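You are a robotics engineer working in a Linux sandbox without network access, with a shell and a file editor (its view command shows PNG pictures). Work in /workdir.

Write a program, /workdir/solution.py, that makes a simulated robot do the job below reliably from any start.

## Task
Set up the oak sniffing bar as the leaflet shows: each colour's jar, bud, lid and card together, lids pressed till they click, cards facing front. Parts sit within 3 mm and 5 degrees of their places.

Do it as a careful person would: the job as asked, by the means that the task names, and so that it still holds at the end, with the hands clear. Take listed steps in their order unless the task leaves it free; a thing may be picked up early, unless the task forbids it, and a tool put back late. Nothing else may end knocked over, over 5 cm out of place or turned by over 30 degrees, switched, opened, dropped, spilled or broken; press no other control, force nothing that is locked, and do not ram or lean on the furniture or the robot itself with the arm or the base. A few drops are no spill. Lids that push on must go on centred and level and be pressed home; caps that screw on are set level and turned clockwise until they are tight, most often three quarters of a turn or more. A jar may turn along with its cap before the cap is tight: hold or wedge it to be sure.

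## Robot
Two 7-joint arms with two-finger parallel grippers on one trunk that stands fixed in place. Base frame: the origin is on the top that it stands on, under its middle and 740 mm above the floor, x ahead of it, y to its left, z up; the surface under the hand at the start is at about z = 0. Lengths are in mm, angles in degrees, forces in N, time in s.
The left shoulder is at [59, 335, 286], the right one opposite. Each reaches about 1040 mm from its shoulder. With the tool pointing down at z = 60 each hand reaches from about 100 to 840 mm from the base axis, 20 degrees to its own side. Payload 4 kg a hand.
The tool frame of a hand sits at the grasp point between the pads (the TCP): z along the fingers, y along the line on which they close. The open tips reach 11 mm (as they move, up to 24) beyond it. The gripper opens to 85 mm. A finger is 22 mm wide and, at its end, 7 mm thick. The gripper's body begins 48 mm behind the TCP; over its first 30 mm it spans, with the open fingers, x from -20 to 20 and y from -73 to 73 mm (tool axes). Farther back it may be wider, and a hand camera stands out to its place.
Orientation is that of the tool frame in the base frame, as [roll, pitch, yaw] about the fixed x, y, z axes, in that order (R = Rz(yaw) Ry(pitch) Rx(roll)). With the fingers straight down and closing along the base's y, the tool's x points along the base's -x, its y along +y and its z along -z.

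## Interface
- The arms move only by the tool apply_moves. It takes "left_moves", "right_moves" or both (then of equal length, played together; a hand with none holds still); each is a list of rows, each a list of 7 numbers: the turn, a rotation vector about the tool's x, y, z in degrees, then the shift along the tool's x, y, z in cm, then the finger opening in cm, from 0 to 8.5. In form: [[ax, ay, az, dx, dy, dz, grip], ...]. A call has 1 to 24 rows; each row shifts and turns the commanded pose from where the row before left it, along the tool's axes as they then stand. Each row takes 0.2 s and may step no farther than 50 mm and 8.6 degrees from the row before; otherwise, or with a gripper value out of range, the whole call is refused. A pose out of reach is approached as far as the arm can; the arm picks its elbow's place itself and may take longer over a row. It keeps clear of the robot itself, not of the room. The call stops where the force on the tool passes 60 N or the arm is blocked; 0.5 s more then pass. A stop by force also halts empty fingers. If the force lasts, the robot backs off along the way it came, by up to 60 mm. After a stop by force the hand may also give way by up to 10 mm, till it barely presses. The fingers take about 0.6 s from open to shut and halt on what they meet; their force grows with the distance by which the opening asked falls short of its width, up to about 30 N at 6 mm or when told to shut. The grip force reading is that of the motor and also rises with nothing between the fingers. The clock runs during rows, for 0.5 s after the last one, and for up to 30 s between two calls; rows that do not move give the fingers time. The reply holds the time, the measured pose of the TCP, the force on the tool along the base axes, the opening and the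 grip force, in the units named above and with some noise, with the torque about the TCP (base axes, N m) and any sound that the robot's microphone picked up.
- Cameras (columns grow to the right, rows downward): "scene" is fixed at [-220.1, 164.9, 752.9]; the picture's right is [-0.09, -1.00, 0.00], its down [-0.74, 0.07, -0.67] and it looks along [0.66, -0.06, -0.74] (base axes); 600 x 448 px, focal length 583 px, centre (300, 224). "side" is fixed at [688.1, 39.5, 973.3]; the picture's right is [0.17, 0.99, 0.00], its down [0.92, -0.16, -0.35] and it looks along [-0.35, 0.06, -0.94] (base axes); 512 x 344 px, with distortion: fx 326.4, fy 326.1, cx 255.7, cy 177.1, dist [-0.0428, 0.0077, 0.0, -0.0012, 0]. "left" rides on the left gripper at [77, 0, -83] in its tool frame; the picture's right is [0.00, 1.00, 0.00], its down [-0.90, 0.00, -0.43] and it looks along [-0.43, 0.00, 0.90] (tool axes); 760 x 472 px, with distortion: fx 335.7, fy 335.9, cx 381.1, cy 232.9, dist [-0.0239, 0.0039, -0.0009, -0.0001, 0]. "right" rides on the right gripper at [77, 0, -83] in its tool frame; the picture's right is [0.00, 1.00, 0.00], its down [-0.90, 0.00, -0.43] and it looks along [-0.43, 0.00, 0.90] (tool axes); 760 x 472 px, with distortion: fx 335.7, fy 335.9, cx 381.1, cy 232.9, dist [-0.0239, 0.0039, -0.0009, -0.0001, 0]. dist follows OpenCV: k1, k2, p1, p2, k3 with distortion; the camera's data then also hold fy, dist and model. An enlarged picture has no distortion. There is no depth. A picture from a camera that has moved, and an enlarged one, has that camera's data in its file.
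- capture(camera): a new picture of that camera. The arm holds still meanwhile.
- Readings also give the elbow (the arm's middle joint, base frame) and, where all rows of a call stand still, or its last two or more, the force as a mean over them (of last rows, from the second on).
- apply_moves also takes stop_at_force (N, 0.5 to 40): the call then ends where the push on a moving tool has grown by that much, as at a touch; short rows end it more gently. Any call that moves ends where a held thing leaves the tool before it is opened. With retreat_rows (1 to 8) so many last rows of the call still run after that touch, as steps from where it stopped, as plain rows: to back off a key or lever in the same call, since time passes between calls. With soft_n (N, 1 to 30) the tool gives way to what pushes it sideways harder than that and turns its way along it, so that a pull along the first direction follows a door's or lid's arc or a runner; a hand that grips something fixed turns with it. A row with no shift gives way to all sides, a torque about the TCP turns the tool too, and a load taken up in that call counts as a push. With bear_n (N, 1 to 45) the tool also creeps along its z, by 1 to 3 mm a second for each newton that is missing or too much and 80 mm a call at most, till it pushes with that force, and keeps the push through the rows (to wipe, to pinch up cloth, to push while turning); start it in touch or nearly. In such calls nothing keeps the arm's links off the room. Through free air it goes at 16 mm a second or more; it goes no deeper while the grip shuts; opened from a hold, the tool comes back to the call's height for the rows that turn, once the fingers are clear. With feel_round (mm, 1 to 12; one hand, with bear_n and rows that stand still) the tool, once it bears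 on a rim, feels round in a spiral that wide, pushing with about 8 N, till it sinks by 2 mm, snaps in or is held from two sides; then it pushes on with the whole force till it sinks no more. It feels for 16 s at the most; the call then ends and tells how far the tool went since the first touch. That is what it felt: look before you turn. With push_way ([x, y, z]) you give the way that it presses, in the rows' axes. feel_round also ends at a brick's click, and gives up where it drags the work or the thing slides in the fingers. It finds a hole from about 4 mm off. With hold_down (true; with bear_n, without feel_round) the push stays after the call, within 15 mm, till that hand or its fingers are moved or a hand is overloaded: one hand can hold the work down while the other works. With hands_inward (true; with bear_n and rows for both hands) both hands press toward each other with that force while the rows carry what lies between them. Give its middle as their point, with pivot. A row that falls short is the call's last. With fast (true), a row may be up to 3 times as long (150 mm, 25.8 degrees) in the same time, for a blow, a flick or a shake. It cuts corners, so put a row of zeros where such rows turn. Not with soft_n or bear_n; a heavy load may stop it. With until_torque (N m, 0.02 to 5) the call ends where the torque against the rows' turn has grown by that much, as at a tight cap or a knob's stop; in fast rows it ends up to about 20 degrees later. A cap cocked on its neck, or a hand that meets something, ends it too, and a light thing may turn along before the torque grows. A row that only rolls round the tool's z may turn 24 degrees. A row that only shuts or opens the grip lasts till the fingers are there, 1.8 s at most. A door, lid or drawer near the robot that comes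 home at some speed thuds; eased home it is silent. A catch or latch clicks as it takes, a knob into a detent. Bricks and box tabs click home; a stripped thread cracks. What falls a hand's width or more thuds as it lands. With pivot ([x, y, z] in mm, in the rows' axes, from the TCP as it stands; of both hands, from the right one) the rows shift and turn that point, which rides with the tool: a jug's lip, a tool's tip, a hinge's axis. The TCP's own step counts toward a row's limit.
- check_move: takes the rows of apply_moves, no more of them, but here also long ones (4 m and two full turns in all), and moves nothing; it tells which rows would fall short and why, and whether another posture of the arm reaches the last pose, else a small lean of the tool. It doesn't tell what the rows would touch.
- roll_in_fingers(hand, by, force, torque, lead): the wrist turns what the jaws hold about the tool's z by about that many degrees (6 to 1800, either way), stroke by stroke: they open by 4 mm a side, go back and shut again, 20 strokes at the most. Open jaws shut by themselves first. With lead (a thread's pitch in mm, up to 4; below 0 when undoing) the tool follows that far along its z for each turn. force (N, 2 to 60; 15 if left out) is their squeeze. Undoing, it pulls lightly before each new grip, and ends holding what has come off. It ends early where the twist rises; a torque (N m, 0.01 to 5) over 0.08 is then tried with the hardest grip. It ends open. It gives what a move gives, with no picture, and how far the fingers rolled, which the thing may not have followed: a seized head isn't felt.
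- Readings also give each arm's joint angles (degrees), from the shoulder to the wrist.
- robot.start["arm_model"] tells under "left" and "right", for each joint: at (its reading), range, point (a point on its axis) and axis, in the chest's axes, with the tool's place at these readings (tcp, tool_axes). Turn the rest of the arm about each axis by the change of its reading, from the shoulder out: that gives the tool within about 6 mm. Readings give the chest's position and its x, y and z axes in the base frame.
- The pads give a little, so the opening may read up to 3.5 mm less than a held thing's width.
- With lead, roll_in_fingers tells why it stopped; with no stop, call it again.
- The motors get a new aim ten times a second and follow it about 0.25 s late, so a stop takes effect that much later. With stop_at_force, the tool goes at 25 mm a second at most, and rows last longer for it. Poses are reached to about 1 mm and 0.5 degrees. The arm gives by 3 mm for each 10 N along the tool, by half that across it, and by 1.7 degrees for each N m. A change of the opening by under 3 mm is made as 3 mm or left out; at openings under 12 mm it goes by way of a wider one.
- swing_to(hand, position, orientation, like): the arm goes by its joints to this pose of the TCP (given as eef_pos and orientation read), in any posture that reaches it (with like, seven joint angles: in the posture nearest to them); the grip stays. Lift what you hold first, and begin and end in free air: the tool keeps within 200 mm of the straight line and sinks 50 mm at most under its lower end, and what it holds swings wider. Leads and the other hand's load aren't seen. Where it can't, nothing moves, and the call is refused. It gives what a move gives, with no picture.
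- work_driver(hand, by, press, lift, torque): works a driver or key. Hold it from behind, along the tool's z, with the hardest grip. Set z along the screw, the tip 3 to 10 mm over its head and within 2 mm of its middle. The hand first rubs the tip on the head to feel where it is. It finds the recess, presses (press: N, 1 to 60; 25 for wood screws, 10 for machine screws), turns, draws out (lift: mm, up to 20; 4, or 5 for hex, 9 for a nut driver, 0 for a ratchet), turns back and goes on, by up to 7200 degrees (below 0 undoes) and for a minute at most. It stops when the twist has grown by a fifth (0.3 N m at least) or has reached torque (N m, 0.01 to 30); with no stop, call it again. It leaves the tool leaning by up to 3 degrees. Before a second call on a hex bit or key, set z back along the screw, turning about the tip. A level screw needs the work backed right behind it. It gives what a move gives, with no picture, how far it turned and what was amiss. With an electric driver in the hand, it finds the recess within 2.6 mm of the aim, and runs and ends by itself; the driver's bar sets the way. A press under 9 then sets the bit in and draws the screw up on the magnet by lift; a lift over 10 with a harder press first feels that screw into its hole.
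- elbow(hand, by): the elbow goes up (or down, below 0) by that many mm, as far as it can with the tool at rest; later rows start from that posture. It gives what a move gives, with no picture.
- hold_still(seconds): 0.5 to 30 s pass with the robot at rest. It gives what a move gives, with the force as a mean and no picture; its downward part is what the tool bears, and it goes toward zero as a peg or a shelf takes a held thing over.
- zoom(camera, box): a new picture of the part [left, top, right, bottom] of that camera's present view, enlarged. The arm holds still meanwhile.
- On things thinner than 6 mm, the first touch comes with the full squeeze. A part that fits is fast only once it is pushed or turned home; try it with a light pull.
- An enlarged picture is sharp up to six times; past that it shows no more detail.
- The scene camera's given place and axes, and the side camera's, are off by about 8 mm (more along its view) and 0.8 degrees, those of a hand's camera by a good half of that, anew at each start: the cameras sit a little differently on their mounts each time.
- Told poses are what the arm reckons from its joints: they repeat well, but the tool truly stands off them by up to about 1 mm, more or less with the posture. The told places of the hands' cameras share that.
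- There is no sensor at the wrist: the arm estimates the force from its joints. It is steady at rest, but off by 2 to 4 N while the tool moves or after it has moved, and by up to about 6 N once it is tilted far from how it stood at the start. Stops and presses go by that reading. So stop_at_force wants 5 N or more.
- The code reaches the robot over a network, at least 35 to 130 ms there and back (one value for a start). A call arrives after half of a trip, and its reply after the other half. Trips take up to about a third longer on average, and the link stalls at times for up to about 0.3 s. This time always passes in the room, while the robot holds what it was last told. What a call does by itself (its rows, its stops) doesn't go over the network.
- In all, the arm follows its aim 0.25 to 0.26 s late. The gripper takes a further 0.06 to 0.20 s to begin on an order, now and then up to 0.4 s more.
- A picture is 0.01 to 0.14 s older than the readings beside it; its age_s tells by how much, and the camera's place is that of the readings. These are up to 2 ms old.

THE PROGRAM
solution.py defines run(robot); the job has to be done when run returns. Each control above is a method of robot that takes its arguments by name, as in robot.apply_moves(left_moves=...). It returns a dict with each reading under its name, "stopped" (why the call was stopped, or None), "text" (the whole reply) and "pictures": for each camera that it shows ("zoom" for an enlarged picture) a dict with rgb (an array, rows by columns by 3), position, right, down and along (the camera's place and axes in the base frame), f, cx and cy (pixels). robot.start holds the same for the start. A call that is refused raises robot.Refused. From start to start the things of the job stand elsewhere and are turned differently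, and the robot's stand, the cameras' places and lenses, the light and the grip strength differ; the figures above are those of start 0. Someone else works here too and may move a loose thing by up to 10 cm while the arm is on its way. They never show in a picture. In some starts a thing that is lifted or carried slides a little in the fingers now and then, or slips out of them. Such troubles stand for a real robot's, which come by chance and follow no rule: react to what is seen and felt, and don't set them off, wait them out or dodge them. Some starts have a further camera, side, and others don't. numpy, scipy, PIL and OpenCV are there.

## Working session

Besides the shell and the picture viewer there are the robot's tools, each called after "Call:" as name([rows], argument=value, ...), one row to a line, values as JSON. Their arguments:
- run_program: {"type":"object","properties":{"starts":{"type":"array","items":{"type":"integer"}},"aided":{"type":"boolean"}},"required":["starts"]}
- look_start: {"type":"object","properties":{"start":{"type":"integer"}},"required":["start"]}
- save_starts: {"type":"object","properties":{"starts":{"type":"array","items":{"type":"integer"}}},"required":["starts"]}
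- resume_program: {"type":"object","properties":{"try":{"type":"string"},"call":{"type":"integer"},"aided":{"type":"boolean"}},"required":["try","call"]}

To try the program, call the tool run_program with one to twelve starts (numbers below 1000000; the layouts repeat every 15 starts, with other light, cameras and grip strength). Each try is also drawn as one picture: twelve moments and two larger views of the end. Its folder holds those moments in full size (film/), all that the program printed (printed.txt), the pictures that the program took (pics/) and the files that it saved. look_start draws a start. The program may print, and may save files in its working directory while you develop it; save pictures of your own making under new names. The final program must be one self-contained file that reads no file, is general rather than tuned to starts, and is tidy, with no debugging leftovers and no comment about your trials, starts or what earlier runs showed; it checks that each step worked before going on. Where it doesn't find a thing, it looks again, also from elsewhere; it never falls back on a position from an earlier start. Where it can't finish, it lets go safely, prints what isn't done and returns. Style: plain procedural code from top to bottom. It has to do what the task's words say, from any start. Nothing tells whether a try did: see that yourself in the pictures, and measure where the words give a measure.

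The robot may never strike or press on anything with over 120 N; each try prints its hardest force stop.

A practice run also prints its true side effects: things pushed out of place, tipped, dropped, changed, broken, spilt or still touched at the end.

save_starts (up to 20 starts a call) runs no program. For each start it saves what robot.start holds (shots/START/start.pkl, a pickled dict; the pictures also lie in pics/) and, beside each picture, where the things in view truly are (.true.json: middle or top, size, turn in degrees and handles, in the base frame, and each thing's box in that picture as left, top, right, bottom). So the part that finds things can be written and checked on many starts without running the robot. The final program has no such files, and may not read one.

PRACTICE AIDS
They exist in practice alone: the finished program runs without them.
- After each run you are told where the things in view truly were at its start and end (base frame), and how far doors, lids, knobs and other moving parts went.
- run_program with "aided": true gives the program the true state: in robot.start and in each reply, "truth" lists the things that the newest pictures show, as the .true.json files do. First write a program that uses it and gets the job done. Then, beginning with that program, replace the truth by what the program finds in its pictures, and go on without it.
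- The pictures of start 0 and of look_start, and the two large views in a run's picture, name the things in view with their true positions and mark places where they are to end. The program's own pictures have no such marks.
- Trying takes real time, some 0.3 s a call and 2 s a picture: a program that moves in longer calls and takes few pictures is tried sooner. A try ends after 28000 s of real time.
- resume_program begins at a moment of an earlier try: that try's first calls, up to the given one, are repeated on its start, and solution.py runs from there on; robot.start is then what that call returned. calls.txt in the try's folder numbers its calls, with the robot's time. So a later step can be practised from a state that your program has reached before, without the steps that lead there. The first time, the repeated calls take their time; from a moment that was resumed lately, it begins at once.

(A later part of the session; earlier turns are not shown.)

Call:
run_program(starts=[78,72,73,74,76,77,79,80,81,82,83,84], aided=true)

```text
start 78: the program ran to its end; ended at 1063 s after 751 calls; force stops 1, the hardest at 60 N; side effects: none; picture: runs/100_start78/film.png
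truly, at the start (base frame, mm): oak jar bar middle [302.0, -53.0, 14.0], turned -64.0 degrees; green sniffing jar middle [-6.0, 116.0, 26.0], turned -29.0 degrees; green bud middle [336.0, -415.0, 14.0], turned 14.0 degrees; green name card middle [528.0, -175.0, 63.0], turned -9.0 degrees; orange sniffing jar middle [136.0, 130.0, 26.0], turned -39.0 degrees; orange bud middle [297.0, -327.0, 14.0], turned 28.0 degrees; orange name card middle [534.0, -138.0, 63.0], turned -9.0 degrees; purple sniffing jar middle [93.0, -53.0, 26.0], turned -45.0 degrees; purple bud middle [316.0, -371.0, 14.0], turned 42.0 degrees; purple name card middle [522.0, -213.0, 63.0], turned -9.0 degrees; green lens lid middle [297.0, 169.0, 8.0], turned -51.0 degrees; orange lens lid middle [53.0, 188.0, 8.0], turned -53.0 degrees; purple lens lid middle [150.0, 260.0, 8.0], turned -56.0 degrees; leaflet middle [509.0, 195.0, 133.0], turned -49.0 degrees; card holder middle [528.0, -177.0, 13.0], turned -9.0 degrees; sample tray middle [316.0, -371.0, 4.0], turned -66.0 degrees
truly, at the end (base frame, mm): oak jar bar middle [302.0, -53.0, 14.0], turned -64.0 degrees; green sniffing jar middle [252.0, 29.0, 41.0], turned 61.0 degrees; green bud middle [251.0, 28.0, 45.0], turned -68.0 degrees; green name card middle [298.0, 52.0, 73.0], turned -64.0 degrees; orange sniffing jar middle [294.0, -57.0, 41.0], turned -102.0 degrees; orange bud middle [294.0, -58.0, 45.0], turned -67.0 degrees; orange name card middle [341.0, -34.0, 73.0], turned -64.0 degrees; purple sniffing jar middle [337.0, -142.0, 41.0], turned -138.0 degrees; purple bud middle [337.0, -143.0, 45.0], turned -65.0 degrees; purple name card middle [384.0, -120.0, 73.0], turned -64.0 degrees; green lens lid middle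 [252.0, 29.0, 69.0], turned -100.0 degrees; orange lens lid middle [294.0, -57.0, 69.0], turned -162.0 degrees; purple lens lid middle [337.0, -142.0, 69.0], turned -104.0 degrees
Trouble with the green bud: it slips out of the fingers
   at 191
  !! stopped 318 stopped in row 4 (right hand): the force on the tool passed its limit 
C g  [3.8 y5|5.5 y1] [1.1 y-1|1.9 y-4] t60
C o  [4.6 y43|1.9 y46] [1.3 y18|3.5 y17] [0.3 y5|1.5 y1] [1.1 y0|2.6 y-4] t60
C p  [8.1 y9|9.4 y6] [1.5 y-2|1.4 y-2] [1.2 y-1|1.2 y0] t0
Trouble with the purple lid: the fingers met something
   at 500
  unwind 507 look_down right
gg3 oooooo3 p3 g3 o3 
751 1063.1

start 72: the program ran to its end; ended at 785 s after 588 calls; force stops 0; side effects: none; picture: runs/100_start72/film.png
truly, at the start (base frame, mm): oak jar bar middle [361.0, -114.0, 14.0], turned -36.0 degrees; green sniffing jar middle [79.0, -85.0, 26.0], turned -8.0 degrees; green bud middle [543.0, -400.0, 14.0], turned 29.0 degrees; green name card middle [594.0, -282.0, 63.0], turned -48.0 degrees; orange sniffing jar middle [185.0, 56.0, 26.0], turned -37.0 degrees; orange bud middle [483.0, -325.0, 14.0], turned 43.0 degrees; orange name card middle [623.0, -257.0, 63.0], turned -48.0 degrees; purple sniffing jar middle [154.0, -33.0, 26.0], turned -39.0 degrees; purple bud middle [513.0, -362.0, 14.0], turned 57.0 degrees; purple name card middle [566.0, -307.0, 63.0], turned -48.0 degrees; green lens lid middle [265.0, 129.0, 8.0], turned -40.0 degrees; orange lens lid middle [66.0, 112.0, 8.0], turned -43.0 degrees; purple lens lid middle [134.0, 160.0, 8.0], turned -63.0 degrees; leaflet middle [588.0, 43.0, 133.0], turned -55.0 degrees; sample tray middle [513.0, -363.0, 4.0], turned -51.0 degrees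; card holder middle [594.0, -283.0, 13.0], turned -48.0 degrees
truly, at the end (base frame, mm): oak jar bar middle [361.0, -114.0, 14.0], turned -36.0 degrees; green sniffing jar middle [279.0, -63.0, 41.0], turned -179.0 degrees; green bud middle [279.0, -62.0, 45.0], turned -36.0 degrees; green name card middle [310.0, -22.0, 73.0], turned -36.0 degrees; orange sniffing jar middle [357.0, -120.0, 41.0], turned -104.0 degrees; orange bud middle [356.0, -120.0, 45.0], turned -35.0 degrees; orange name card middle [387.0, -79.0, 73.0], turned -36.0 degrees; purple sniffing jar middle [434.0, -177.0, 41.0], turned -78.0 degrees; purple bud middle [434.0, -177.0, 45.0], turned -38.0 degrees; purple name card middle [463.0, -135.0, 73.0], turned -37.0 degrees; green lens lid middle [279.0, -63.0, 69.0], turned -31.0 degrees; orange lens lid middle [357.0, -120.0, 69.0], turned -49.0 degrees; purple lens lid middle [434.0, -177.0, 69.0], turned -100.0 degrees
C g  [1.5 y-5|2.5 y-4] [1.2 y0|2.1 y1] t0
C o  [2.1 y-4|0.9 y-3] [0.9 y1|2.0 y1] t0
C p  [2.0 y3|2.1 y1] [2.2 y0|2.0 y-2] [1.3 y0|2.3 y-2] t0
g2 o3 pp4 g3 o3 
588 784.9

start 73: the program ran to its end; ended at 1461 s after 1546 calls; force stops 0; side effects: none; picture: runs/100_start73/film.png
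truly, at the start (base frame, mm): oak jar bar middle [296.0, -48.0, 14.0], turned -46.0 degrees; green sniffing jar middle [-10.0, 119.0, 26.0], turned -48.0 degrees; green bud middle [370.0, -366.0, 14.0], turned 49.0 degrees; green name card middle [643.0, -150.0, 63.0], turned -77.0 degrees; orange sniffing jar middle [154.0, 133.0, 26.0], turned -36.0 degrees; orange bud middle [288.0, -317.0, 14.0], turned 63.0 degrees; orange name card middle [680.0, -141.0, 63.0], turned -77.0 degrees; purple sniffing jar middle [120.0, -36.0, 26.0], turned -35.0 degrees; purple bud middle [329.0, -341.0, 14.0], turned 77.0 degrees; purple name card middle [606.0, -158.0, 63.0], turned -77.0 degrees; green lens lid middle [261.0, 213.0, 8.0], turned -49.0 degrees; orange lens lid middle [73.0, 225.0, 8.0], turned -50.0 degrees; purple lens lid middle [173.0, 267.0, 8.0], turned -31.0 degrees; leaflet middle [462.0, 225.0, 133.0], turned -47.0 degrees; sample tray middle [329.0, -341.0, 4.0], turned -31.0 degrees; card holder middle [642.0, -150.0, 13.0], turned -77.0 degrees
truly, at the end (base frame, mm): oak jar bar middle [296.0, -48.0, 14.0], turned -46.0 degrees; green sniffing jar middle [224.0, 16.0, 41.0], turned -96.0 degrees; green bud middle [223.0, 16.0, 45.0], turned -48.0 degrees; green name card middle [261.0, 52.0, 73.0], turned -46.0 degrees; orange sniffing jar middle [290.0, -53.0, 41.0], turned -23.0 degrees; orange bud middle [289.0, -53.0, 45.0], turned -50.0 degrees; orange name card middle [327.0, -18.0, 73.0], turned -46.0 degrees; purple sniffing jar middle [356.0, -122.0, 41.0], turned -81.0 degrees; purple bud middle [356.0, -123.0, 44.0], turned -49.0 degrees; purple name card middle [393.0, -87.0, 73.0], turned -46.0 degrees; green lens lid middle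 [224.0, 16.0, 69.0], turned -125.0 degrees; orange lens lid middle [290.0, -53.0, 69.0], turned -97.0 degrees; purple lens lid middle [356.0, -122.0, 69.0], turned -77.0 degrees
Trouble with the green bud: it slips out of the fingers
   at 183
Trouble with the orange bud: it slips out of the fingers
   at 268
  MOVED 275 orange bud by 6 z14 t1
Trouble with the orange bud: it slips out of the fingers
   at 322
  unwind 371 look_down left
  unwind 445 look_down left
  unwind 519 look_down left
Trouble with the orange bud: no hand finds a clear way there
   at 545
  unwind 594 look_down left
  unwind 668 look_down left
  unwind 742 look_down left
Trouble with the orange bud: no hand finds a clear way there
   at 765
Trouble with the orange bud: it slips out of the fingers
   at 868
  unwind 919 look_down left
  unwind 993 look_down left
  unwind 1067 look_down left
  MOVED 1073 orange bud by 5 z14 t1
C g  [8.4 y7|8.5 y2] [3.2 y-5|3.5 y-5] [0.4 y2|0.7 y0] [1.2 y0|2.2 y-3] t60
C o  [5.5 y8|6.6 y5] [2.0 y1|2.8 y-3] [0.9 y0|1.4 y-4] t1
C p  [6.4 y-5|6.6 y-9] [0.3 y-2|1.1 y-5] [0.4 y-1|1.1 y-3] t63
gggg3 o2 pppp3 g3 o3 
1546 1460.7

start 74: the program ran to its end; ended at 1040 s after 798 calls; force stops 0; side effects: none; picture: runs/100_start74/film.png
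truly, at the start (base frame, mm): oak jar bar middle [371.0, -55.0, 14.0], turned -30.0 degrees; green sniffing jar middle [71.0, -68.0, 26.0], turned -7.0 degrees; green bud middle [440.0, -396.0, 14.0], turned 36.0 degrees; green name card middle [592.0, -254.0, 63.0], turned -31.0 degrees; orange sniffing jar middle [188.0, 78.0, 26.0], turned -66.0 degrees; orange bud middle [372.0, -329.0, 14.0], turned 50.0 degrees; orange name card middle [611.0, -222.0, 63.0], turned -31.0 degrees; purple sniffing jar middle [126.0, -13.0, 26.0], turned -45.0 degrees; purple bud middle [406.0, -363.0, 14.0], turned 64.0 degrees; purple name card middle [572.0, -287.0, 63.0], turned -31.0 degrees; green lens lid middle [273.0, 157.0, 8.0], turned -43.0 degrees; orange lens lid middle [60.0, 125.0, 8.0], turned -74.0 degrees; purple lens lid middle [155.0, 179.0, 8.0], turned -69.0 degrees; leaflet middle [567.0, 105.0, 133.0], turned -40.0 degrees; sample tray middle [406.0, -363.0, 4.0], turned -44.0 degrees; card holder middle [591.0, -255.0, 13.0], turned -31.0 degrees
truly, at the end (base frame, mm): oak jar bar middle [371.0, -55.0, 14.0], turned -30.0 degrees; green sniffing jar middle [284.0, -13.0, 41.0], turned 159.0 degrees; green bud middle [283.0, -14.0, 45.0], turned -30.0 degrees; green name card middle [309.0, 31.0, 73.0], turned -30.0 degrees; orange sniffing jar middle [368.0, -62.0, 41.0], turned -88.0 degrees; orange bud middle [367.0, -63.0, 45.0], turned -29.0 degrees; orange name card middle [393.0, -17.0, 73.0], turned -30.0 degrees; purple sniffing jar middle [451.0, -110.0, 41.0], turned -90.0 degrees; purple bud middle [450.0, -110.0, 45.0], turned -32.0 degrees; purple name card middle [476.0, -66.0, 73.0], turned -31.0 degrees; green lens lid middle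 [284.0, -13.0, 69.0], turned 77.0 degrees; orange lens lid middle [368.0, -62.0, 69.0], turned 167.0 degrees; purple lens lid middle [451.0, -110.0, 69.0], turned -98.0 degrees
  !! stopped 134 stopped in row 3 (right hand): the held thing left the tool; the comma
Trouble with the orange jar: the hand lost its load or was stopped on its way up
   at 134
  MOVED 139 orange sniffing jar by 1 z26 t0
jar p -0,-1,0 y-45 t0 195 REDO
Trouble with the purple jar: it is not seen in its seat
   at 195
Trouble with the purple jar: it is not where it was
   at 247
Trouble with the green bud: it slips out of the fingers
   at 311
C g  [4.5 y-4|3.9 y-5] [0.9 y-2|1.4 y-2] [0.9 y0|0.9 y0] t0
C o  [4.6 y-3|5.1 y-1] [1.1 y2|1.0 y3] [0.8 y-1|1.5 y1] t0
C p  [3.0 y2|3.0 y0] [1.5 y0|1.1 y-2] [0.4 y0|0.2 y-2] t0
g2 oooo4 p2 g2 o4 
798 1040.4

start 76: the program ran to its end; ended at 828 s after 621 calls; force stops 0; side effects: none; picture: runs/100_start76/film.png
truly, at the start (base frame, mm): oak jar bar middle [340.0, -18.0, 14.0], turned -20.0 degrees; green sniffing jar middle [48.0, 102.0, 26.0], turned -55.0 degrees; green bud middle [416.0, -390.0, 14.0], turned 56.0 degrees; green name card middle [544.0, -236.0, 63.0], turned -75.0 degrees; orange sniffing jar middle [146.0, 86.0, 26.0], turned -26.0 degrees; orange bud middle [328.0, -351.0, 14.0], turned 70.0 degrees; orange name card middle [580.0, -227.0, 63.0], turned -75.0 degrees; purple sniffing jar middle [130.0, -114.0, 26.0], turned -61.0 degrees; purple bud middle [372.0, -371.0, 14.0], turned 84.0 degrees; purple name card middle [507.0, -246.0, 63.0], turned -75.0 degrees; green lens lid middle [205.0, 165.0, 8.0], turned -62.0 degrees; orange lens lid middle [112.0, 182.0, 8.0], turned -45.0 degrees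; purple lens lid middle [184.0, 311.0, 8.0], turned -40.0 degrees; leaflet middle [510.0, 179.0, 133.0], turned -50.0 degrees; card holder middle [542.0, -237.0, 13.0], turned -75.0 degrees; sample tray middle [372.0, -371.0, 4.0], turned -24.0 degrees
truly, at the end (base frame, mm): oak jar bar middle [340.0, -18.0, 14.0], turned -20.0 degrees; green sniffing jar middle [247.0, 7.0, 41.0], turned -75.0 degrees; green bud middle [247.0, 6.0, 45.0], turned -18.0 degrees; green name card middle [264.0, 55.0, 73.0], turned -20.0 degrees; orange sniffing jar middle [338.0, -25.0, 41.0], turned -18.0 degrees; orange bud middle [338.0, -25.0, 45.0], turned -19.0 degrees; orange name card middle [356.0, 23.0, 73.0], turned -20.0 degrees; purple sniffing jar middle [428.0, -57.0, 41.0], turned -20.0 degrees; purple bud middle [428.0, -58.0, 45.0], turned -19.0 degrees; purple name card middle [446.0, -9.0, 73.0], turned -20.0 degrees; green lens lid middle [247.0, 7.0, 69.0], turned -66.0 degrees; orange lens lid middle [338.0, -25.0, 69.0], turned -50.0 degrees; purple lens lid middle [428.0, -57.0, 69.0], turned 15.0 degrees
C g  [2.2 y-1|0.7 y0] [1.6 y-2|2.3 y1] [1.5 y1|2.3 y3] [1.6 y0|2.3 y1] [1.7 y0|1.3 y1] [1.2 y0|2.3 y1] t0
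C o  [1.2 y-2|0.5 y0] [1.8 y0|1.5 y2] [0.8 y0|0.5 y2] t0
C p  [0.3 y0|0.6 y1] t0
g3 oo3 pp4 g3 o3 
621 828.2

start 77: the program ran to its end; ended at 845 s after 626 calls; force stops 0; side effects: none; picture: runs/100_start77/film.png
truly, at the start (base frame, mm): oak jar bar middle [354.0, -40.0, 14.0], turned -24.0 degrees; green sniffing jar middle [17.0, 147.0, 26.0], turned -73.0 degrees; green bud middle [490.0, -410.0, 14.0], turned -3.0 degrees; green name card middle [572.0, -171.0, 63.0], turned -51.0 degrees; orange sniffing jar middle [135.0, 88.0, 26.0], turned -44.0 degrees; orange bud middle [477.0, -315.0, 14.0], turned 11.0 degrees; orange name card middle [601.0, -147.0, 63.0], turned -51.0 degrees; purple sniffing jar middle [86.0, -65.0, 26.0], turned -77.0 degrees; purple bud middle [483.0, -362.0, 14.0], turned 25.0 degrees; purple name card middle [542.0, -195.0, 63.0], turned -51.0 degrees; green lens lid middle [215.0, 190.0, 8.0], turned -72.0 degrees; orange lens lid middle [93.0, 190.0, 8.0], turned -38.0 degrees; purple lens lid middle [294.0, 261.0, 8.0], turned -67.0 degrees; sample tray middle [483.0, -362.0, 4.0], turned -83.0 degrees; card holder middle [571.0, -172.0, 13.0], turned -51.0 degrees; leaflet middle [554.0, 116.0, 133.0], turned -44.0 degrees
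truly, at the end (base frame, mm): oak jar bar middle [354.0, -40.0, 14.0], turned -24.0 degrees; green sniffing jar middle [264.0, -7.0, 41.0], turned 129.0 degrees; green bud middle [264.0, -9.0, 45.0], turned -25.0 degrees; green name card middle [284.0, 37.0, 73.0], turned -24.0 degrees; orange sniffing jar middle [351.0, -48.0, 41.0], turned -68.0 degrees; orange bud middle [350.0, -48.0, 45.0], turned -24.0 degrees; orange name card middle [373.0, -1.0, 73.0], turned -24.0 degrees; purple sniffing jar middle [439.0, -87.0, 41.0], turned -101.0 degrees; purple bud middle [440.0, -88.0, 45.0], turned -23.0 degrees; purple name card middle [460.0, -40.0, 73.0], turned -24.0 degrees; green lens lid middle [264.0, -7.0, 69.0], turned -82.0 degrees; orange lens lid middle [351.0, -48.0, 69.0], turned -122.0 degrees; purple lens lid middle [439.0, -87.0, 69.0], turned -91.0 degrees
C g  [3.0 y1|3.0 y1] [1.5 y1|0.3 y1] [1.2 y0|2.1 y-1] t0
C o  [1.2 y0|1.0 y0] t0
C p  [1.3 y0|1.7 y0] [0.9 y1|1.7 y1] t0
g0 oooo2 pppp2 g0 o2 
626 844.7

start 79: the program ran to its end; ended at 1042 s after 771 calls; force stops 0; side effects: none; picture: runs/100_start79/film.png
truly, at the start (base frame, mm): oak jar bar middle [343.0, -86.0, 14.0], turned -39.0 degrees; green sniffing jar middle [40.0, 129.0, 26.0], turned -5.0 degrees; green bud middle [453.0, -451.0, 14.0], turned 39.0 degrees; green name card middle [514.0, -233.0, 63.0], turned -52.0 degrees; orange sniffing jar middle [195.0, 110.0, 26.0], turned -53.0 degrees; orange bud middle [381.0, -388.0, 14.0], turned 53.0 degrees; orange name card middle [544.0, -210.0, 63.0], turned -52.0 degrees; purple sniffing jar middle [109.0, 2.0, 26.0], turned -68.0 degrees; purple bud middle [417.0, -420.0, 14.0], turned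 67.0 degrees; purple name card middle [484.0, -256.0, 63.0], turned -52.0 degrees; green lens lid middle [299.0, 180.0, 8.0], turned -68.0 degrees; orange lens lid middle [129.0, 158.0, 8.0], turned -45.0 degrees; purple lens lid middle [181.0, 226.0, 8.0], turned -70.0 degrees; leaflet middle [602.0, 49.0, 133.0], turned -53.0 degrees; sample tray middle [417.0, -420.0, 4.0], turned -41.0 degrees; card holder middle [513.0, -234.0, 13.0], turned -52.0 degrees
truly, at the end (base frame, mm): oak jar bar middle [343.0, -86.0, 14.0], turned -39.0 degrees; green sniffing jar middle [264.0, -31.0, 41.0], turned -72.0 degrees; green bud middle [263.0, -32.0, 45.0], turned 140.0 degrees; green name card middle [296.0, 7.0, 73.0], turned -38.0 degrees; orange sniffing jar middle [339.0, -92.0, 41.0], turned -61.0 degrees; orange bud middle [337.0, -92.0, 45.0], turned -38.0 degrees; orange name card middle [369.0, -54.0, 73.0], turned -38.0 degrees; purple sniffing jar middle [412.0, -152.0, 41.0], turned -92.0 degrees; purple bud middle [411.0, -153.0, 45.0], turned -40.0 degrees; purple name card middle [446.0, -113.0, 73.0], turned -39.0 degrees; green lens lid middle [264.0, -31.0, 69.0], turned -87.0 degrees; orange lens lid middle [339.0, -92.0, 69.0], turned -80.0 degrees; purple lens lid middle [412.0, -152.0, 69.0], turned -61.0 degrees
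Trouble with the green bud: it slips out of the fingers
   at 173
Trouble with the green bud: it slips out of the fingers
   at 235
C g  [4.8 y-79|4.3 y-83] [1.2 y-50|1.3 y-54] [1.5 y-25|0.4 y-26] [1.1 y-6|0.4 y-7] [1.2 y-2|1.3 y-2] t60 REV
C o  [3.3 y0|3.4 y1] [1.1 y0|1.0 y1] t0
C p  [3.2 y7|2.4 y6] [0.9 y0|0.6 y-1] t0
  !! stopped 642 stopped in row 3 (right hand): the held thing left the tool; the comma
Trouble with the purple card: the hand lost its load or was stopped on its way up
   at 642
g2 o-2 pp3 g3 o-2 
771 1042.0

start 80: the program ran to its end; ended at 772 s after 600 calls; force stops 0; side effects: none; picture: runs/100_start80/film.png
truly, at the start (base frame, mm): oak jar bar middle [322.0, -47.0, 14.0], turned -56.0 degrees; green sniffing jar middle [20.0, 129.0, 26.0], turned -65.0 degrees; green bud middle [326.0, -326.0, 14.0], turned 74.0 degrees; green name card middle [527.0, -223.0, 63.0], turned -58.0 degrees; orange sniffing jar middle [172.0, 96.0, 26.0], turned -53.0 degrees; orange bud middle [231.0, -316.0, 14.0], turned 88.0 degrees; orange name card middle [560.0, -203.0, 63.0], turned -58.0 degrees; purple sniffing jar middle [72.0, -127.0, 26.0], turned -48.0 degrees; purple bud middle [279.0, -321.0, 14.0], turned 102.0 degrees; purple name card middle [495.0, -244.0, 63.0], turned -58.0 degrees; green lens lid middle [258.0, 179.0, 8.0], turned -44.0 degrees; orange lens lid middle [86.0, 202.0, 8.0], turned -66.0 degrees; purple lens lid middle [178.0, 244.0, 8.0], turned -28.0 degrees; leaflet middle [606.0, 100.0, 133.0], turned -47.0 degrees; card holder middle [526.0, -224.0, 13.0], turned -58.0 degrees; sample tray middle [279.0, -321.0, 4.0], turned -6.0 degrees
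truly, at the end (base frame, mm): oak jar bar middle [322.0, -47.0, 14.0], turned -56.0 degrees; green sniffing jar middle [262.0, 27.0, 41.0], turned -149.0 degrees; green bud middle [262.0, 29.0, 45.0], turned -57.0 degrees; green name card middle [303.0, 57.0, 73.0], turned -56.0 degrees; orange sniffing jar middle [316.0, -51.0, 41.0], turned -152.0 degrees; orange bud middle [316.0, -51.0, 45.0], turned -59.0 degrees; orange name card middle [358.0, -23.0, 73.0], turned -56.0 degrees; purple sniffing jar middle [370.0, -131.0, 41.0], turned -103.0 degrees; purple bud middle [370.0, -130.0, 45.0], turned -57.0 degrees; purple name card middle [412.0, -101.0, 73.0], turned -56.0 degrees; green lens lid middle [262.0, 27.0, 69.0], turned -84.0 degrees; orange lens lid middle [316.0, -51.0, 69.0], turned -107.0 degrees; purple lens lid middle [370.0, -131.0, 69.0], turned -68.0 degrees
C g  [1.5 y2|1.3 y2] [0.4 y0|0.7 y-1] t0
C o  [2.3 y2|2.0 y2] [2.4 y1|2.0 y0] [0.0 y-1|0.6 y-1] t0
C p  [2.1 y1|2.2 y0] [0.6 y-1|1.4 y-1] t0
  unwind 436 carry right
g2 o2 p3 g2 o2 
600 771.5

start 81: the program ran to its end; ended at 765 s after 589 calls; force stops 0; side effects: none; picture: runs/100_start81/film.png
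truly, at the start (base frame, mm): oak jar bar middle [342.0, -66.0, 14.0], turned -50.0 degrees; green sniffing jar middle [16.0, 133.0, 26.0], turned -60.0 degrees; green bud middle [423.0, -354.0, 14.0], turned 38.0 degrees; green name card middle [567.0, -270.0, 63.0], turned -58.0 degrees; orange sniffing jar middle [141.0, 97.0, 26.0], turned -78.0 degrees; orange bud middle [352.0, -290.0, 14.0], turned 52.0 degrees; orange name card middle [599.0, -249.0, 63.0], turned -58.0 degrees; purple sniffing jar middle [77.0, -125.0, 26.0], turned -6.0 degrees; purple bud middle [387.0, -322.0, 14.0], turned 66.0 degrees; purple name card middle [535.0, -290.0, 63.0], turned -58.0 degrees; green lens lid middle [303.0, 240.0, 8.0], turned -63.0 degrees; orange lens lid middle [213.0, 181.0, 8.0], turned -69.0 degrees; purple lens lid middle [182.0, 319.0, 8.0], turned -29.0 degrees; sample tray middle [387.0, -322.0, 4.0], turned -42.0 degrees; leaflet middle [550.0, 85.0, 133.0], turned -36.0 degrees; card holder middle [566.0, -270.0, 13.0], turned -58.0 degrees
truly, at the end (base frame, mm): oak jar bar middle [342.0, -66.0, 14.0], turned -50.0 degrees; green sniffing jar middle [274.0, 3.0, 41.0], turned -109.0 degrees; green bud middle [273.0, 2.0, 45.0], turned -50.0 degrees; green name card middle [313.0, 35.0, 73.0], turned -50.0 degrees; orange sniffing jar middle [336.0, -71.0, 41.0], turned -97.0 degrees; orange bud middle [335.0, -73.0, 45.0], turned -49.0 degrees; orange name card middle [374.0, -38.0, 73.0], turned -50.0 degrees; purple sniffing jar middle [398.0, -145.0, 41.0], turned 34.0 degrees; purple bud middle [397.0, -146.0, 45.0], turned -51.0 degrees; purple name card middle [437.0, -111.0, 73.0], turned -50.0 degrees; green lens lid middle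 [274.0, 3.0, 69.0], turned -113.0 degrees; orange lens lid middle [336.0, -71.0, 69.0], turned -120.0 degrees; purple lens lid middle [398.0, -145.0, 69.0], turned -34.0 degrees
  MOVED 132 orange sniffing jar by 87 z26 t0
C g  [1.5 y-1|1.6 y-1] [1.1 y-1|1.8 y0] t0
C o  [2.4 y0|2.2 y1] [0.7 y-1|1.2 y1] t0
C p  [4.3 y2|4.0 y1] [1.2 y0|2.1 y-1] t0
g3 o2 pp4 g3 o2 
589 764.8

start 82: the program ran to its end; ended at 807 s after 602 calls; force stops 0; side effects: none; picture: runs/100_start82/film.png
truly, at the start (base frame, mm): oak jar bar middle [442.0, 55.0, 14.0], turned -76.0 degrees; green sniffing jar middle [206.0, 356.0, 26.0], turned -114.0 degrees; green bud middle [259.0, -323.0, 14.0], turned -6.0 degrees; green name card middle [500.0, -216.0, 63.0], turned -76.0 degrees; orange sniffing jar middle [403.0, 293.0, 26.0], turned -96.0 degrees; orange bud middle [252.0, -228.0, 14.0], turned 8.0 degrees; orange name card middle [537.0, -207.0, 63.0], turned -76.0 degrees; purple sniffing jar middle [292.0, 244.0, 26.0], turned -84.0 degrees; purple bud middle [255.0, -275.0, 14.0], turned 22.0 degrees; purple name card middle [463.0, -225.0, 63.0], turned -76.0 degrees; green lens lid middle [491.0, 287.0, 8.0], turned -85.0 degrees; orange lens lid middle [348.0, 370.0, 8.0], turned -76.0 degrees; purple lens lid middle [552.0, 377.0, 8.0], turned -113.0 degrees; leaflet middle [695.0, 92.0, 133.0], turned -87.0 degrees; card holder middle [499.0, -216.0, 13.0], turned -76.0 degrees; sample tray middle [255.0, -276.0, 4.0], turned -86.0 degrees
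truly, at the end (base frame, mm): oak jar bar middle [442.0, 55.0, 14.0], turned -76.0 degrees; green sniffing jar middle [410.0, 146.0, 41.0], turned -117.0 degrees; green bud middle [410.0, 146.0, 45.0], turned -78.0 degrees; green name card middle [461.0, 159.0, 73.0], turned -76.0 degrees; orange sniffing jar middle [435.0, 53.0, 41.0], turned -144.0 degrees; orange bud middle [435.0, 53.0, 45.0], turned -77.0 degrees; orange name card middle [484.0, 66.0, 73.0], turned -76.0 degrees; purple sniffing jar middle [458.0, -40.0, 41.0], turned -99.0 degrees; purple bud middle [457.0, -39.0, 45.0], turned -77.0 degrees; purple name card middle [507.0, -28.0, 73.0], turned -76.0 degrees; green lens lid middle [410.0, 146.0, 69.0], turned -102.0 degrees; orange lens lid middle [435.0, 53.0, 69.0], turned -93.0 degrees; purple lens lid middle [458.0, -40.0, 69.0], turned 171.0 degrees; stock carton middle [400.0, -670.0, 45.0], turned -93.0 degrees
C g  [2.8 y1|1.6 y-1] [1.8 y0|1.8 y-2] [0.6 y0|0.2 y-2] t0
C o  [3.4 y-1|2.4 y-1] [2.4 y1|2.3 y0] [0.3 y0|0.2 y-1] t0
C p  [2.8 y2|2.4 y0] [2.3 y0|2.5 y-2] [0.9 y0|1.2 y-2] t0
g4 o2 p2 g4 o2 
602 807.2

start 83: the program ran to its end; ended at 991 s after 709 calls; force stops 0; side effects: none; picture: runs/100_start83/film.png
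truly, at the start (base frame, mm): oak jar bar middle [292.0, -77.0, 14.0], turned -37.0 degrees; green sniffing jar middle [2.0, 148.0, 26.0], turned -65.0 degrees; green bud middle [388.0, -388.0, 14.0], turned 32.0 degrees; green name card middle [525.0, -196.0, 63.0], turned -51.0 degrees; orange sniffing jar middle [144.0, 124.0, 26.0], turned -32.0 degrees; orange bud middle [324.0, -317.0, 14.0], turned 46.0 degrees; orange name card middle [554.0, -172.0, 63.0], turned -51.0 degrees; purple sniffing jar middle [37.0, -88.0, 26.0], turned -38.0 degrees; purple bud middle [356.0, -353.0, 14.0], turned 60.0 degrees; purple name card middle [495.0, -219.0, 63.0], turned -51.0 degrees; green lens lid middle [234.0, 192.0, 8.0], turned -53.0 degrees; orange lens lid middle [64.0, 91.0, 8.0], turned -52.0 degrees; purple lens lid middle [75.0, 203.0, 8.0], turned -27.0 degrees; leaflet middle [520.0, 172.0, 133.0], turned -51.0 degrees; card holder middle [524.0, -196.0, 13.0], turned -51.0 degrees; sample tray middle [356.0, -353.0, 4.0], turned -48.0 degrees
truly, at the end (base frame, mm): oak jar bar middle [292.0, -77.0, 14.0], turned -37.0 degrees; green sniffing jar middle [209.0, -26.0, 41.0], turned -161.0 degrees; green bud middle [209.0, -28.0, 45.0], turned -39.0 degrees; green name card middle [241.0, 16.0, 73.0], turned -37.0 degrees; orange sniffing jar middle [288.0, -84.0, 41.0], turned -82.0 degrees; orange bud middle [287.0, -84.0, 45.0], turned -33.0 degrees; orange name card middle [318.0, -42.0, 73.0], turned -37.0 degrees; purple sniffing jar middle [364.0, -141.0, 41.0], turned 43.0 degrees; purple bud middle [363.0, -141.0, 45.0], turned -35.0 degrees; purple name card middle [395.0, -100.0, 73.0], turned -37.0 degrees; green lens lid middle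 [209.0, -26.0, 69.0], turned -90.0 degrees; orange lens lid middle [288.0, -84.0, 69.0], turned -58.0 degrees; purple lens lid middle [364.0, -141.0, 69.0], turned 64.0 degrees
  MOVED 107 orange sniffing jar by 55 z26 t0
Trouble with the green bud: it slips out of the fingers
   at 184
C g  [6.6 y2|6.4 y1] [0.0 y3|0.6 y0] [0.7 y-1|1.5 y-3] t60
C o  [3.4 y-2|3.6 y1] [0.9 y1|1.3 y3] t0
C p  [4.6 y1|4.9 y3] [0.8 y1|1.2 y2] t0
Trouble with the purple lid: the bar has moved
   at 479
ggggg3 oo3 p2 g3 o3 
709 991.1

start 84: the program ran to its end; ended at 886 s after 663 calls; force stops 0; side effects: none; picture: runs/100_start84/film.png
truly, at the start (base frame, mm): oak jar bar middle [360.0, -47.0, 14.0], turned -48.0 degrees; green sniffing jar middle [54.0, 110.0, 26.0], turned -51.0 degrees; green bud middle [476.0, -345.0, 14.0], turned 47.0 degrees; green name card middle [560.0, -210.0, 63.0], turned -51.0 degrees; orange sniffing jar middle [179.0, 91.0, 26.0], turned -41.0 degrees; orange bud middle [395.0, -293.0, 14.0], turned 61.0 degrees; orange name card middle [589.0, -186.0, 63.0], turned -51.0 degrees; purple sniffing jar middle [134.0, -54.0, 26.0], turned -52.0 degrees; purple bud middle [436.0, -319.0, 14.0], turned 75.0 degrees; purple name card middle [530.0, -234.0, 63.0], turned -51.0 degrees; green lens lid middle [247.0, 203.0, 8.0], turned -49.0 degrees; orange lens lid middle [123.0, 156.0, 8.0], turned -65.0 degrees; purple lens lid middle [191.0, 319.0, 8.0], turned -23.0 degrees; leaflet middle [550.0, 138.0, 133.0], turned -49.0 degrees; sample tray middle [435.0, -319.0, 4.0], turned -33.0 degrees; card holder middle [559.0, -211.0, 13.0], turned -51.0 degrees
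truly, at the end (base frame, mm): oak jar bar middle [360.0, -47.0, 14.0], turned -48.0 degrees; green sniffing jar middle [289.0, 19.0, 41.0], turned -52.0 degrees; green bud middle [289.0, 18.0, 45.0], turned -47.0 degrees; green name card middle [328.0, 53.0, 73.0], turned -48.0 degrees; orange sniffing jar middle [354.0, -52.0, 41.0], turned -28.0 degrees; orange bud middle [355.0, -52.0, 45.0], turned -47.0 degrees; orange name card middle [392.0, -17.0, 73.0], turned -48.0 degrees; purple sniffing jar middle [418.0, -123.0, 41.0], turned 4.0 degrees; purple bud middle [418.0, -123.0, 45.0], turned -47.0 degrees; purple name card middle [457.0, -89.0, 73.0], turned -48.0 degrees; green lens lid middle [289.0, 19.0, 69.0], turned -82.0 degrees; orange lens lid middle [354.0, -52.0, 69.0], turned -112.0 degrees; purple lens lid middle [418.0, -123.0, 69.0], turned -56.0 degrees
C g  [2.2 y1|2.3 y2] [0.7 y0|1.3 y1] t0
C o  [0.9 y0|1.1 y1] t0
C p  [1.6 y-1|1.7 y-1] [2.5 y0|2.1 y1] [0.4 y0|1.0 y1] t0
gggg3 oooo4 pppp3 g3 o4 
663 885.7
```

```bash
cd /workdir && sed -n '300,325p' runs/100_start78/trace.txt | cut -c1-260; echo; sed -n '490,502p' runs/100_start78/trace.txt | cut -c1-260
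```

```text
300 look<reach_for<fetch<fetch r [ 315.8 -372.2  120.  -154.    -0.2    0.1] gap 31.1/0.1 ask 31.0 F[-2.3, -0.5, 0.9] q[-59, 26, -65, 133, 38, 41, -8]   
301 shift<settle<reach_for<fetch r [ 315.9 -371.9   62.8 -136.5    0.3   -0.2] gap 31.4/0.1 ask 31.0 F[-1.9, -0.5, 0.7] q[-49, 35, -54, 138, 58, 33, -9]   
302 look<reach_for<fetch<fetch r [ 315.9 -371.9   62.8 -136.5    0.3   -0.2] gap 31.4/0.1 ask 31.0 F[-1.9, -0.5, 0.7] q[-49, 35, -54, 138, 58, 33, -9]   
303 shift<settle<reach_for<fetch r [ 315.4 -373.2   63.3 -137.1   -0.1    0.1] gap 31.1/0.1 ask 31.0 F[-0.5, -0.4, -0.3] q[-49, 35, -54, 138, 58, 33, -9]   
304 shift<settle<reach_for<fetch r [ 315.8 -372.    63.3 -137.    -0.1    0.1] gap 31.4/0.1 ask 31.0 F[-1.5, -0.6, -1.2] q[-48, 35, -54, 138, 58, 33, -10]   
305 shift<settle<reach_for<fetch r [ 315.4 -373.1   63.3 -137.6    0.3   -0.2] gap 31.1/0.0 ask 31.0 F[-1.3, -0.7, -2.4] q[-49, 35, -54, 138, 58, 33, -9]   
306 shift<lower<lower<feel_ground r [ 314.7 -372.8   27.6 -137.5    0.3   -0.1] gap 31.4/0.3 ask 31.0 F[-0.6, 0.0, 7.8] q[-41, 39, -43, 140, 72, 26, -22] stopped in row 14 (right hand): the force on the tool change  
307 shift<pinch<fetch<fetch r [ 314.8 -372.9   31.8 -137.5    0.3   -0.1] gap 31.4/0.1 ask 31.0 F[-1.7, -0.4, -1.0] q[-42, 38, -44, 140, 70, 27, -20]   
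308 set_opening<pinch<fetch<fetch r [ 314.8 -372.9   31.6 -137.6    0.3   -0.2] gap 26.3/0.1 ask 26.0 F[-1.2, -0.3, -1.0] q[-42, 38, -44, 140, 70, 27, -20]   
309 shift<settle<pinch<fetch r [ 314.9 -373.    35.5 -137.6    0.3   -0.1] gap 26.3/0.1 ask 26.0 F[-1.0, -0.5, -1.9] q[-43, 38, -45, 139, 68, 27, -18]   
310 set_opening<pinch<fetch<fetch r [ 314.9 -372.7   36.5 -137.6    0.3   -0.2] gap 21.5/0.8 ask 21.6 F[-1.5, -0.7, -3.0] q[-43, 38, -45, 139, 67, 28, -18]   
311 set_opening<pinch<fetch<fetch r [ 314.9 -372.8   36.  -137.6    0.3   -0.2] gap 21.5/0.0 ask 21.5 F[-2.2, 0.3, -2.3] q[-43, 38, -45, 139, 68, 28, -18]   
312 set_opening<pinch<fetch<fetch r [ 314.8 -372.7   36.1 -137.6    0.3   -0.2] gap 21.8/0.6 ask 21.4 F[-2.1, 0.5, -1.5] q[-43, 38, -45, 139, 67, 28, -18]   
313 set_opening<pinch<fetch<fetch r [ 314.8 -372.8   36.1 -137.6    0.3   -0.2] gap 21.8/0.1 ask 21.2 F[-2.6, 0.1, -1.7] q[-43, 38, -45, 139, 67, 28, -18]   
314 set_opening<pinch<fetch<fetch r [ 314.8 -372.7   36.2 -137.6    0.3   -0.2] gap 20.7/0.3 ask 21.1 F[-1.8, -0.8, -0.7] q[-43, 38, -45, 139, 67, 28, -18]   
315 set_opening<pinch<fetch<fetch r [ 314.8 -372.7   36.3 -137.6    0.3   -0.3] gap 21.1/0.3 ask 21.0 F[-2.1, -1.2, -1.6] q[-43, 38, -45, 139, 67, 28, -18]   
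316 set_opening<pinch<fetch<fetch r [ 314.9 -372.8   36.3 -137.6    0.2   -0.3] gap 21.1/0.5 ask 20.9 F[-3.2, 0.7, -0.9] q[-43, 38, -45, 139, 67, 28, -17]   
317 set_opening<pinch<fetch<fetch r [ 314.7 -372.7   36.2 -137.6    0.2   -0.3] gap 21.1/0.6 ask 20.7 F[-3.6, 0.7, -1.1] q[-43, 38, -45, 139, 67, 28, -18]   
318 set_opening<pinch<fetch<fetch r [ 314.3 -372.9   36.3 -137.6    0.2   -0.3] gap 20.4/0.0 ask 20.6 F[-1.0, -0.4, -0.6] q[-43, 38, -45, 139, 67, 28, -17] stopped in row 4 (right hand): the force on the tool passed   
319 set_opening<pinch<fetch<fetch r [ 314.3 -372.9   36.4 -137.6    0.2   -0.3] gap 20.4/1.0 ask 20.5 F[-1.1, -0.5, -0.6] q[-43, 38, -45, 139, 67, 28, -18]   
320 set_opening<pinch<fetch<fetch r [ 314.2 -372.8   36.4 -137.6    0.2   -0.3] gap 20.7/0.2 ask 20.4 F[-1.3, -0.5, -0.2] q[-43, 38, -45, 139, 67, 28, -17]   
321 set_opening<pinch<fetch<fetch r [ 314.2 -372.7   36.6 -137.5    0.2   -0.3] gap 20.7/0.6 ask 20.2 F[-1.0, -0.6, 0.7] q[-43, 38, -45, 139, 67, 28, -17]   
322 set_opening<pinch<fetch<fetch r [ 314.1 -372.8   36.7 -137.6    0.2   -0.3] gap 20.0/1.4 ask 20.1 F[-1.4, -0.7, 1.7] q[-43, 38, -45, 139, 67, 28, -17]   
323 shift<keeps_hold<keeps_hold<pinch r [ 314.4 -372.8   41.6 -137.6    0.2   -0.3] gap 20.0/1.4 ask 20.1 F[-0.6, 0.1, 0.0] q[-44, 37, -47, 139, 65, 29, -16]   
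324 keeps_hold<pinch<fetch<fetch r [ 314.4 -372.6   41.4 -137.6    0.2   -0.3] gap 20.0/0.8 ask 20.1 F[-0.6, 0.1, -0.1] q[-44, 37, -47, 139, 65, 29, -16]   
325 shift<lift<fetch<fetch r [ 314.  -372.3   81.2 -137.6    0.3   -0.3] gap 20.0/0.8 ask 20.1 F[0.0, -0.4, -2.1] q[-53, 32, -58, 137, 51, 35, -3]   

490 shift<lift<press<set_up r [295.6 -57.6 119.5 -63.3  -0.1  -0.3] gap 38.1/0.0 ask 38.0 F[-1.7, -1.0, -0.8] q[2, 47, -74, 116, 53, 61, 13] stopped in row 2 (right hand): the held thing left the tool;  
491 shift<lift<press<set_up r [296.  -55.7 150.2 -63.2  -0.2   0.2] gap 38.1/0.0 ask 38.0 F[-1.6, -1.0, -0.4] q[1, 44, -77, 114, 49, 64, 16]   
492 approach<reach_for<fetch<fetch r [296.  -55.7 150.2 -63.2  -0.2   0.2] gap 38.1/0.0 ask 72.0 F[-1.6, -1.0, -0.4] q[1, 44, -77, 114, 49, 64, 16]   every row is in reach
493 follow<approach<reach_for<fetch r [150.3 254.7 113.9 -89.9  10.1  -0.1] gap 72.2/0.0 ask 72.0 F[-1.9, -1.2, -0.3] q[52, 55, -56, 81, 52, 59, -26]   
494 look<reach_for<fetch<fetch r [150.3 254.7 113.9 -89.9  10.1  -0.1] gap 72.2/0.0 ask 72.0 F[-1.9, -1.2, -0.3] q[52, 55, -56, 81, 52, 59, -26]   
495 shift<settle<reach_for<fetch r [150.1 256.4  52.5 -89.8  10.1  -0.1] gap 72.2/0.1 ask 72.0 F[-1.6, 0.2, 0.6] q[53, 59, -52, 84, 56, 52, -29]   
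496 shift<settle<reach_for<fetch r [150.7 257.7  53.2 -90.4  10.1  -0.1] gap 72.2/0.1 ask 72.0 F[-2.0, 0.4, 0.2] q[53, 59, -52, 83, 56, 52, -30]   
497 shift<settle<reach_for<fetch r [149.9 257.1  52.8 -89.8  10.    0.4] gap 72.2/0.1 ask 72.0 F[-0.7, -0.4, 0.7] q[53, 59, -52, 84, 56, 53, -30]   
498 look<reach_for<fetch<fetch r [149.9 257.1  52.8 -89.8  10.    0.4] gap 72.2/0.1 ask 72.0 F[-0.7, -0.4, 0.7] q[53, 59, -52, 84, 56, 53, -30]   
499 shift<settle<reach_for<fetch r [150.4 257.2  52.8 -90.    9.6  -0.2] gap 72.2/0.0 ask 72.0 F[-1.5, -0.5, 2.6] q[53, 60, -52, 83, 56, 53, -29]   
500 shift<lower<lower<fetch r [150.3 256.8  37.9 -89.9   9.6  -0.2] gap 72.2/0.0 ask 72.0 F[-1.8, -1.1, 1.1] q[56, 108, -130, 84, 123, 117, -31]   
501 shift<lift<free_hand<free_hand r [150.5 256.2  98.7 -89.9   9.7  -0.1] gap 72.2/0.1 ask 72.0 F[-1.6, -1.2, -1.3] q[52, 96, -120, 81, 108, 111, -37]   
502 approach<look_down<find_again<set_up r [150.5 256.2  98.7 -89.9   9.7  -0.1] gap 72.2/0.1 ask 85.0 F[-1.6, -1.2, -1.3] q[52, 96, -120, 81, 108, 111, -37]   right hand would fall short: row 2, 3, 4, 5, 6, 7 (row 2: the arm would meet the other arm; short by
```

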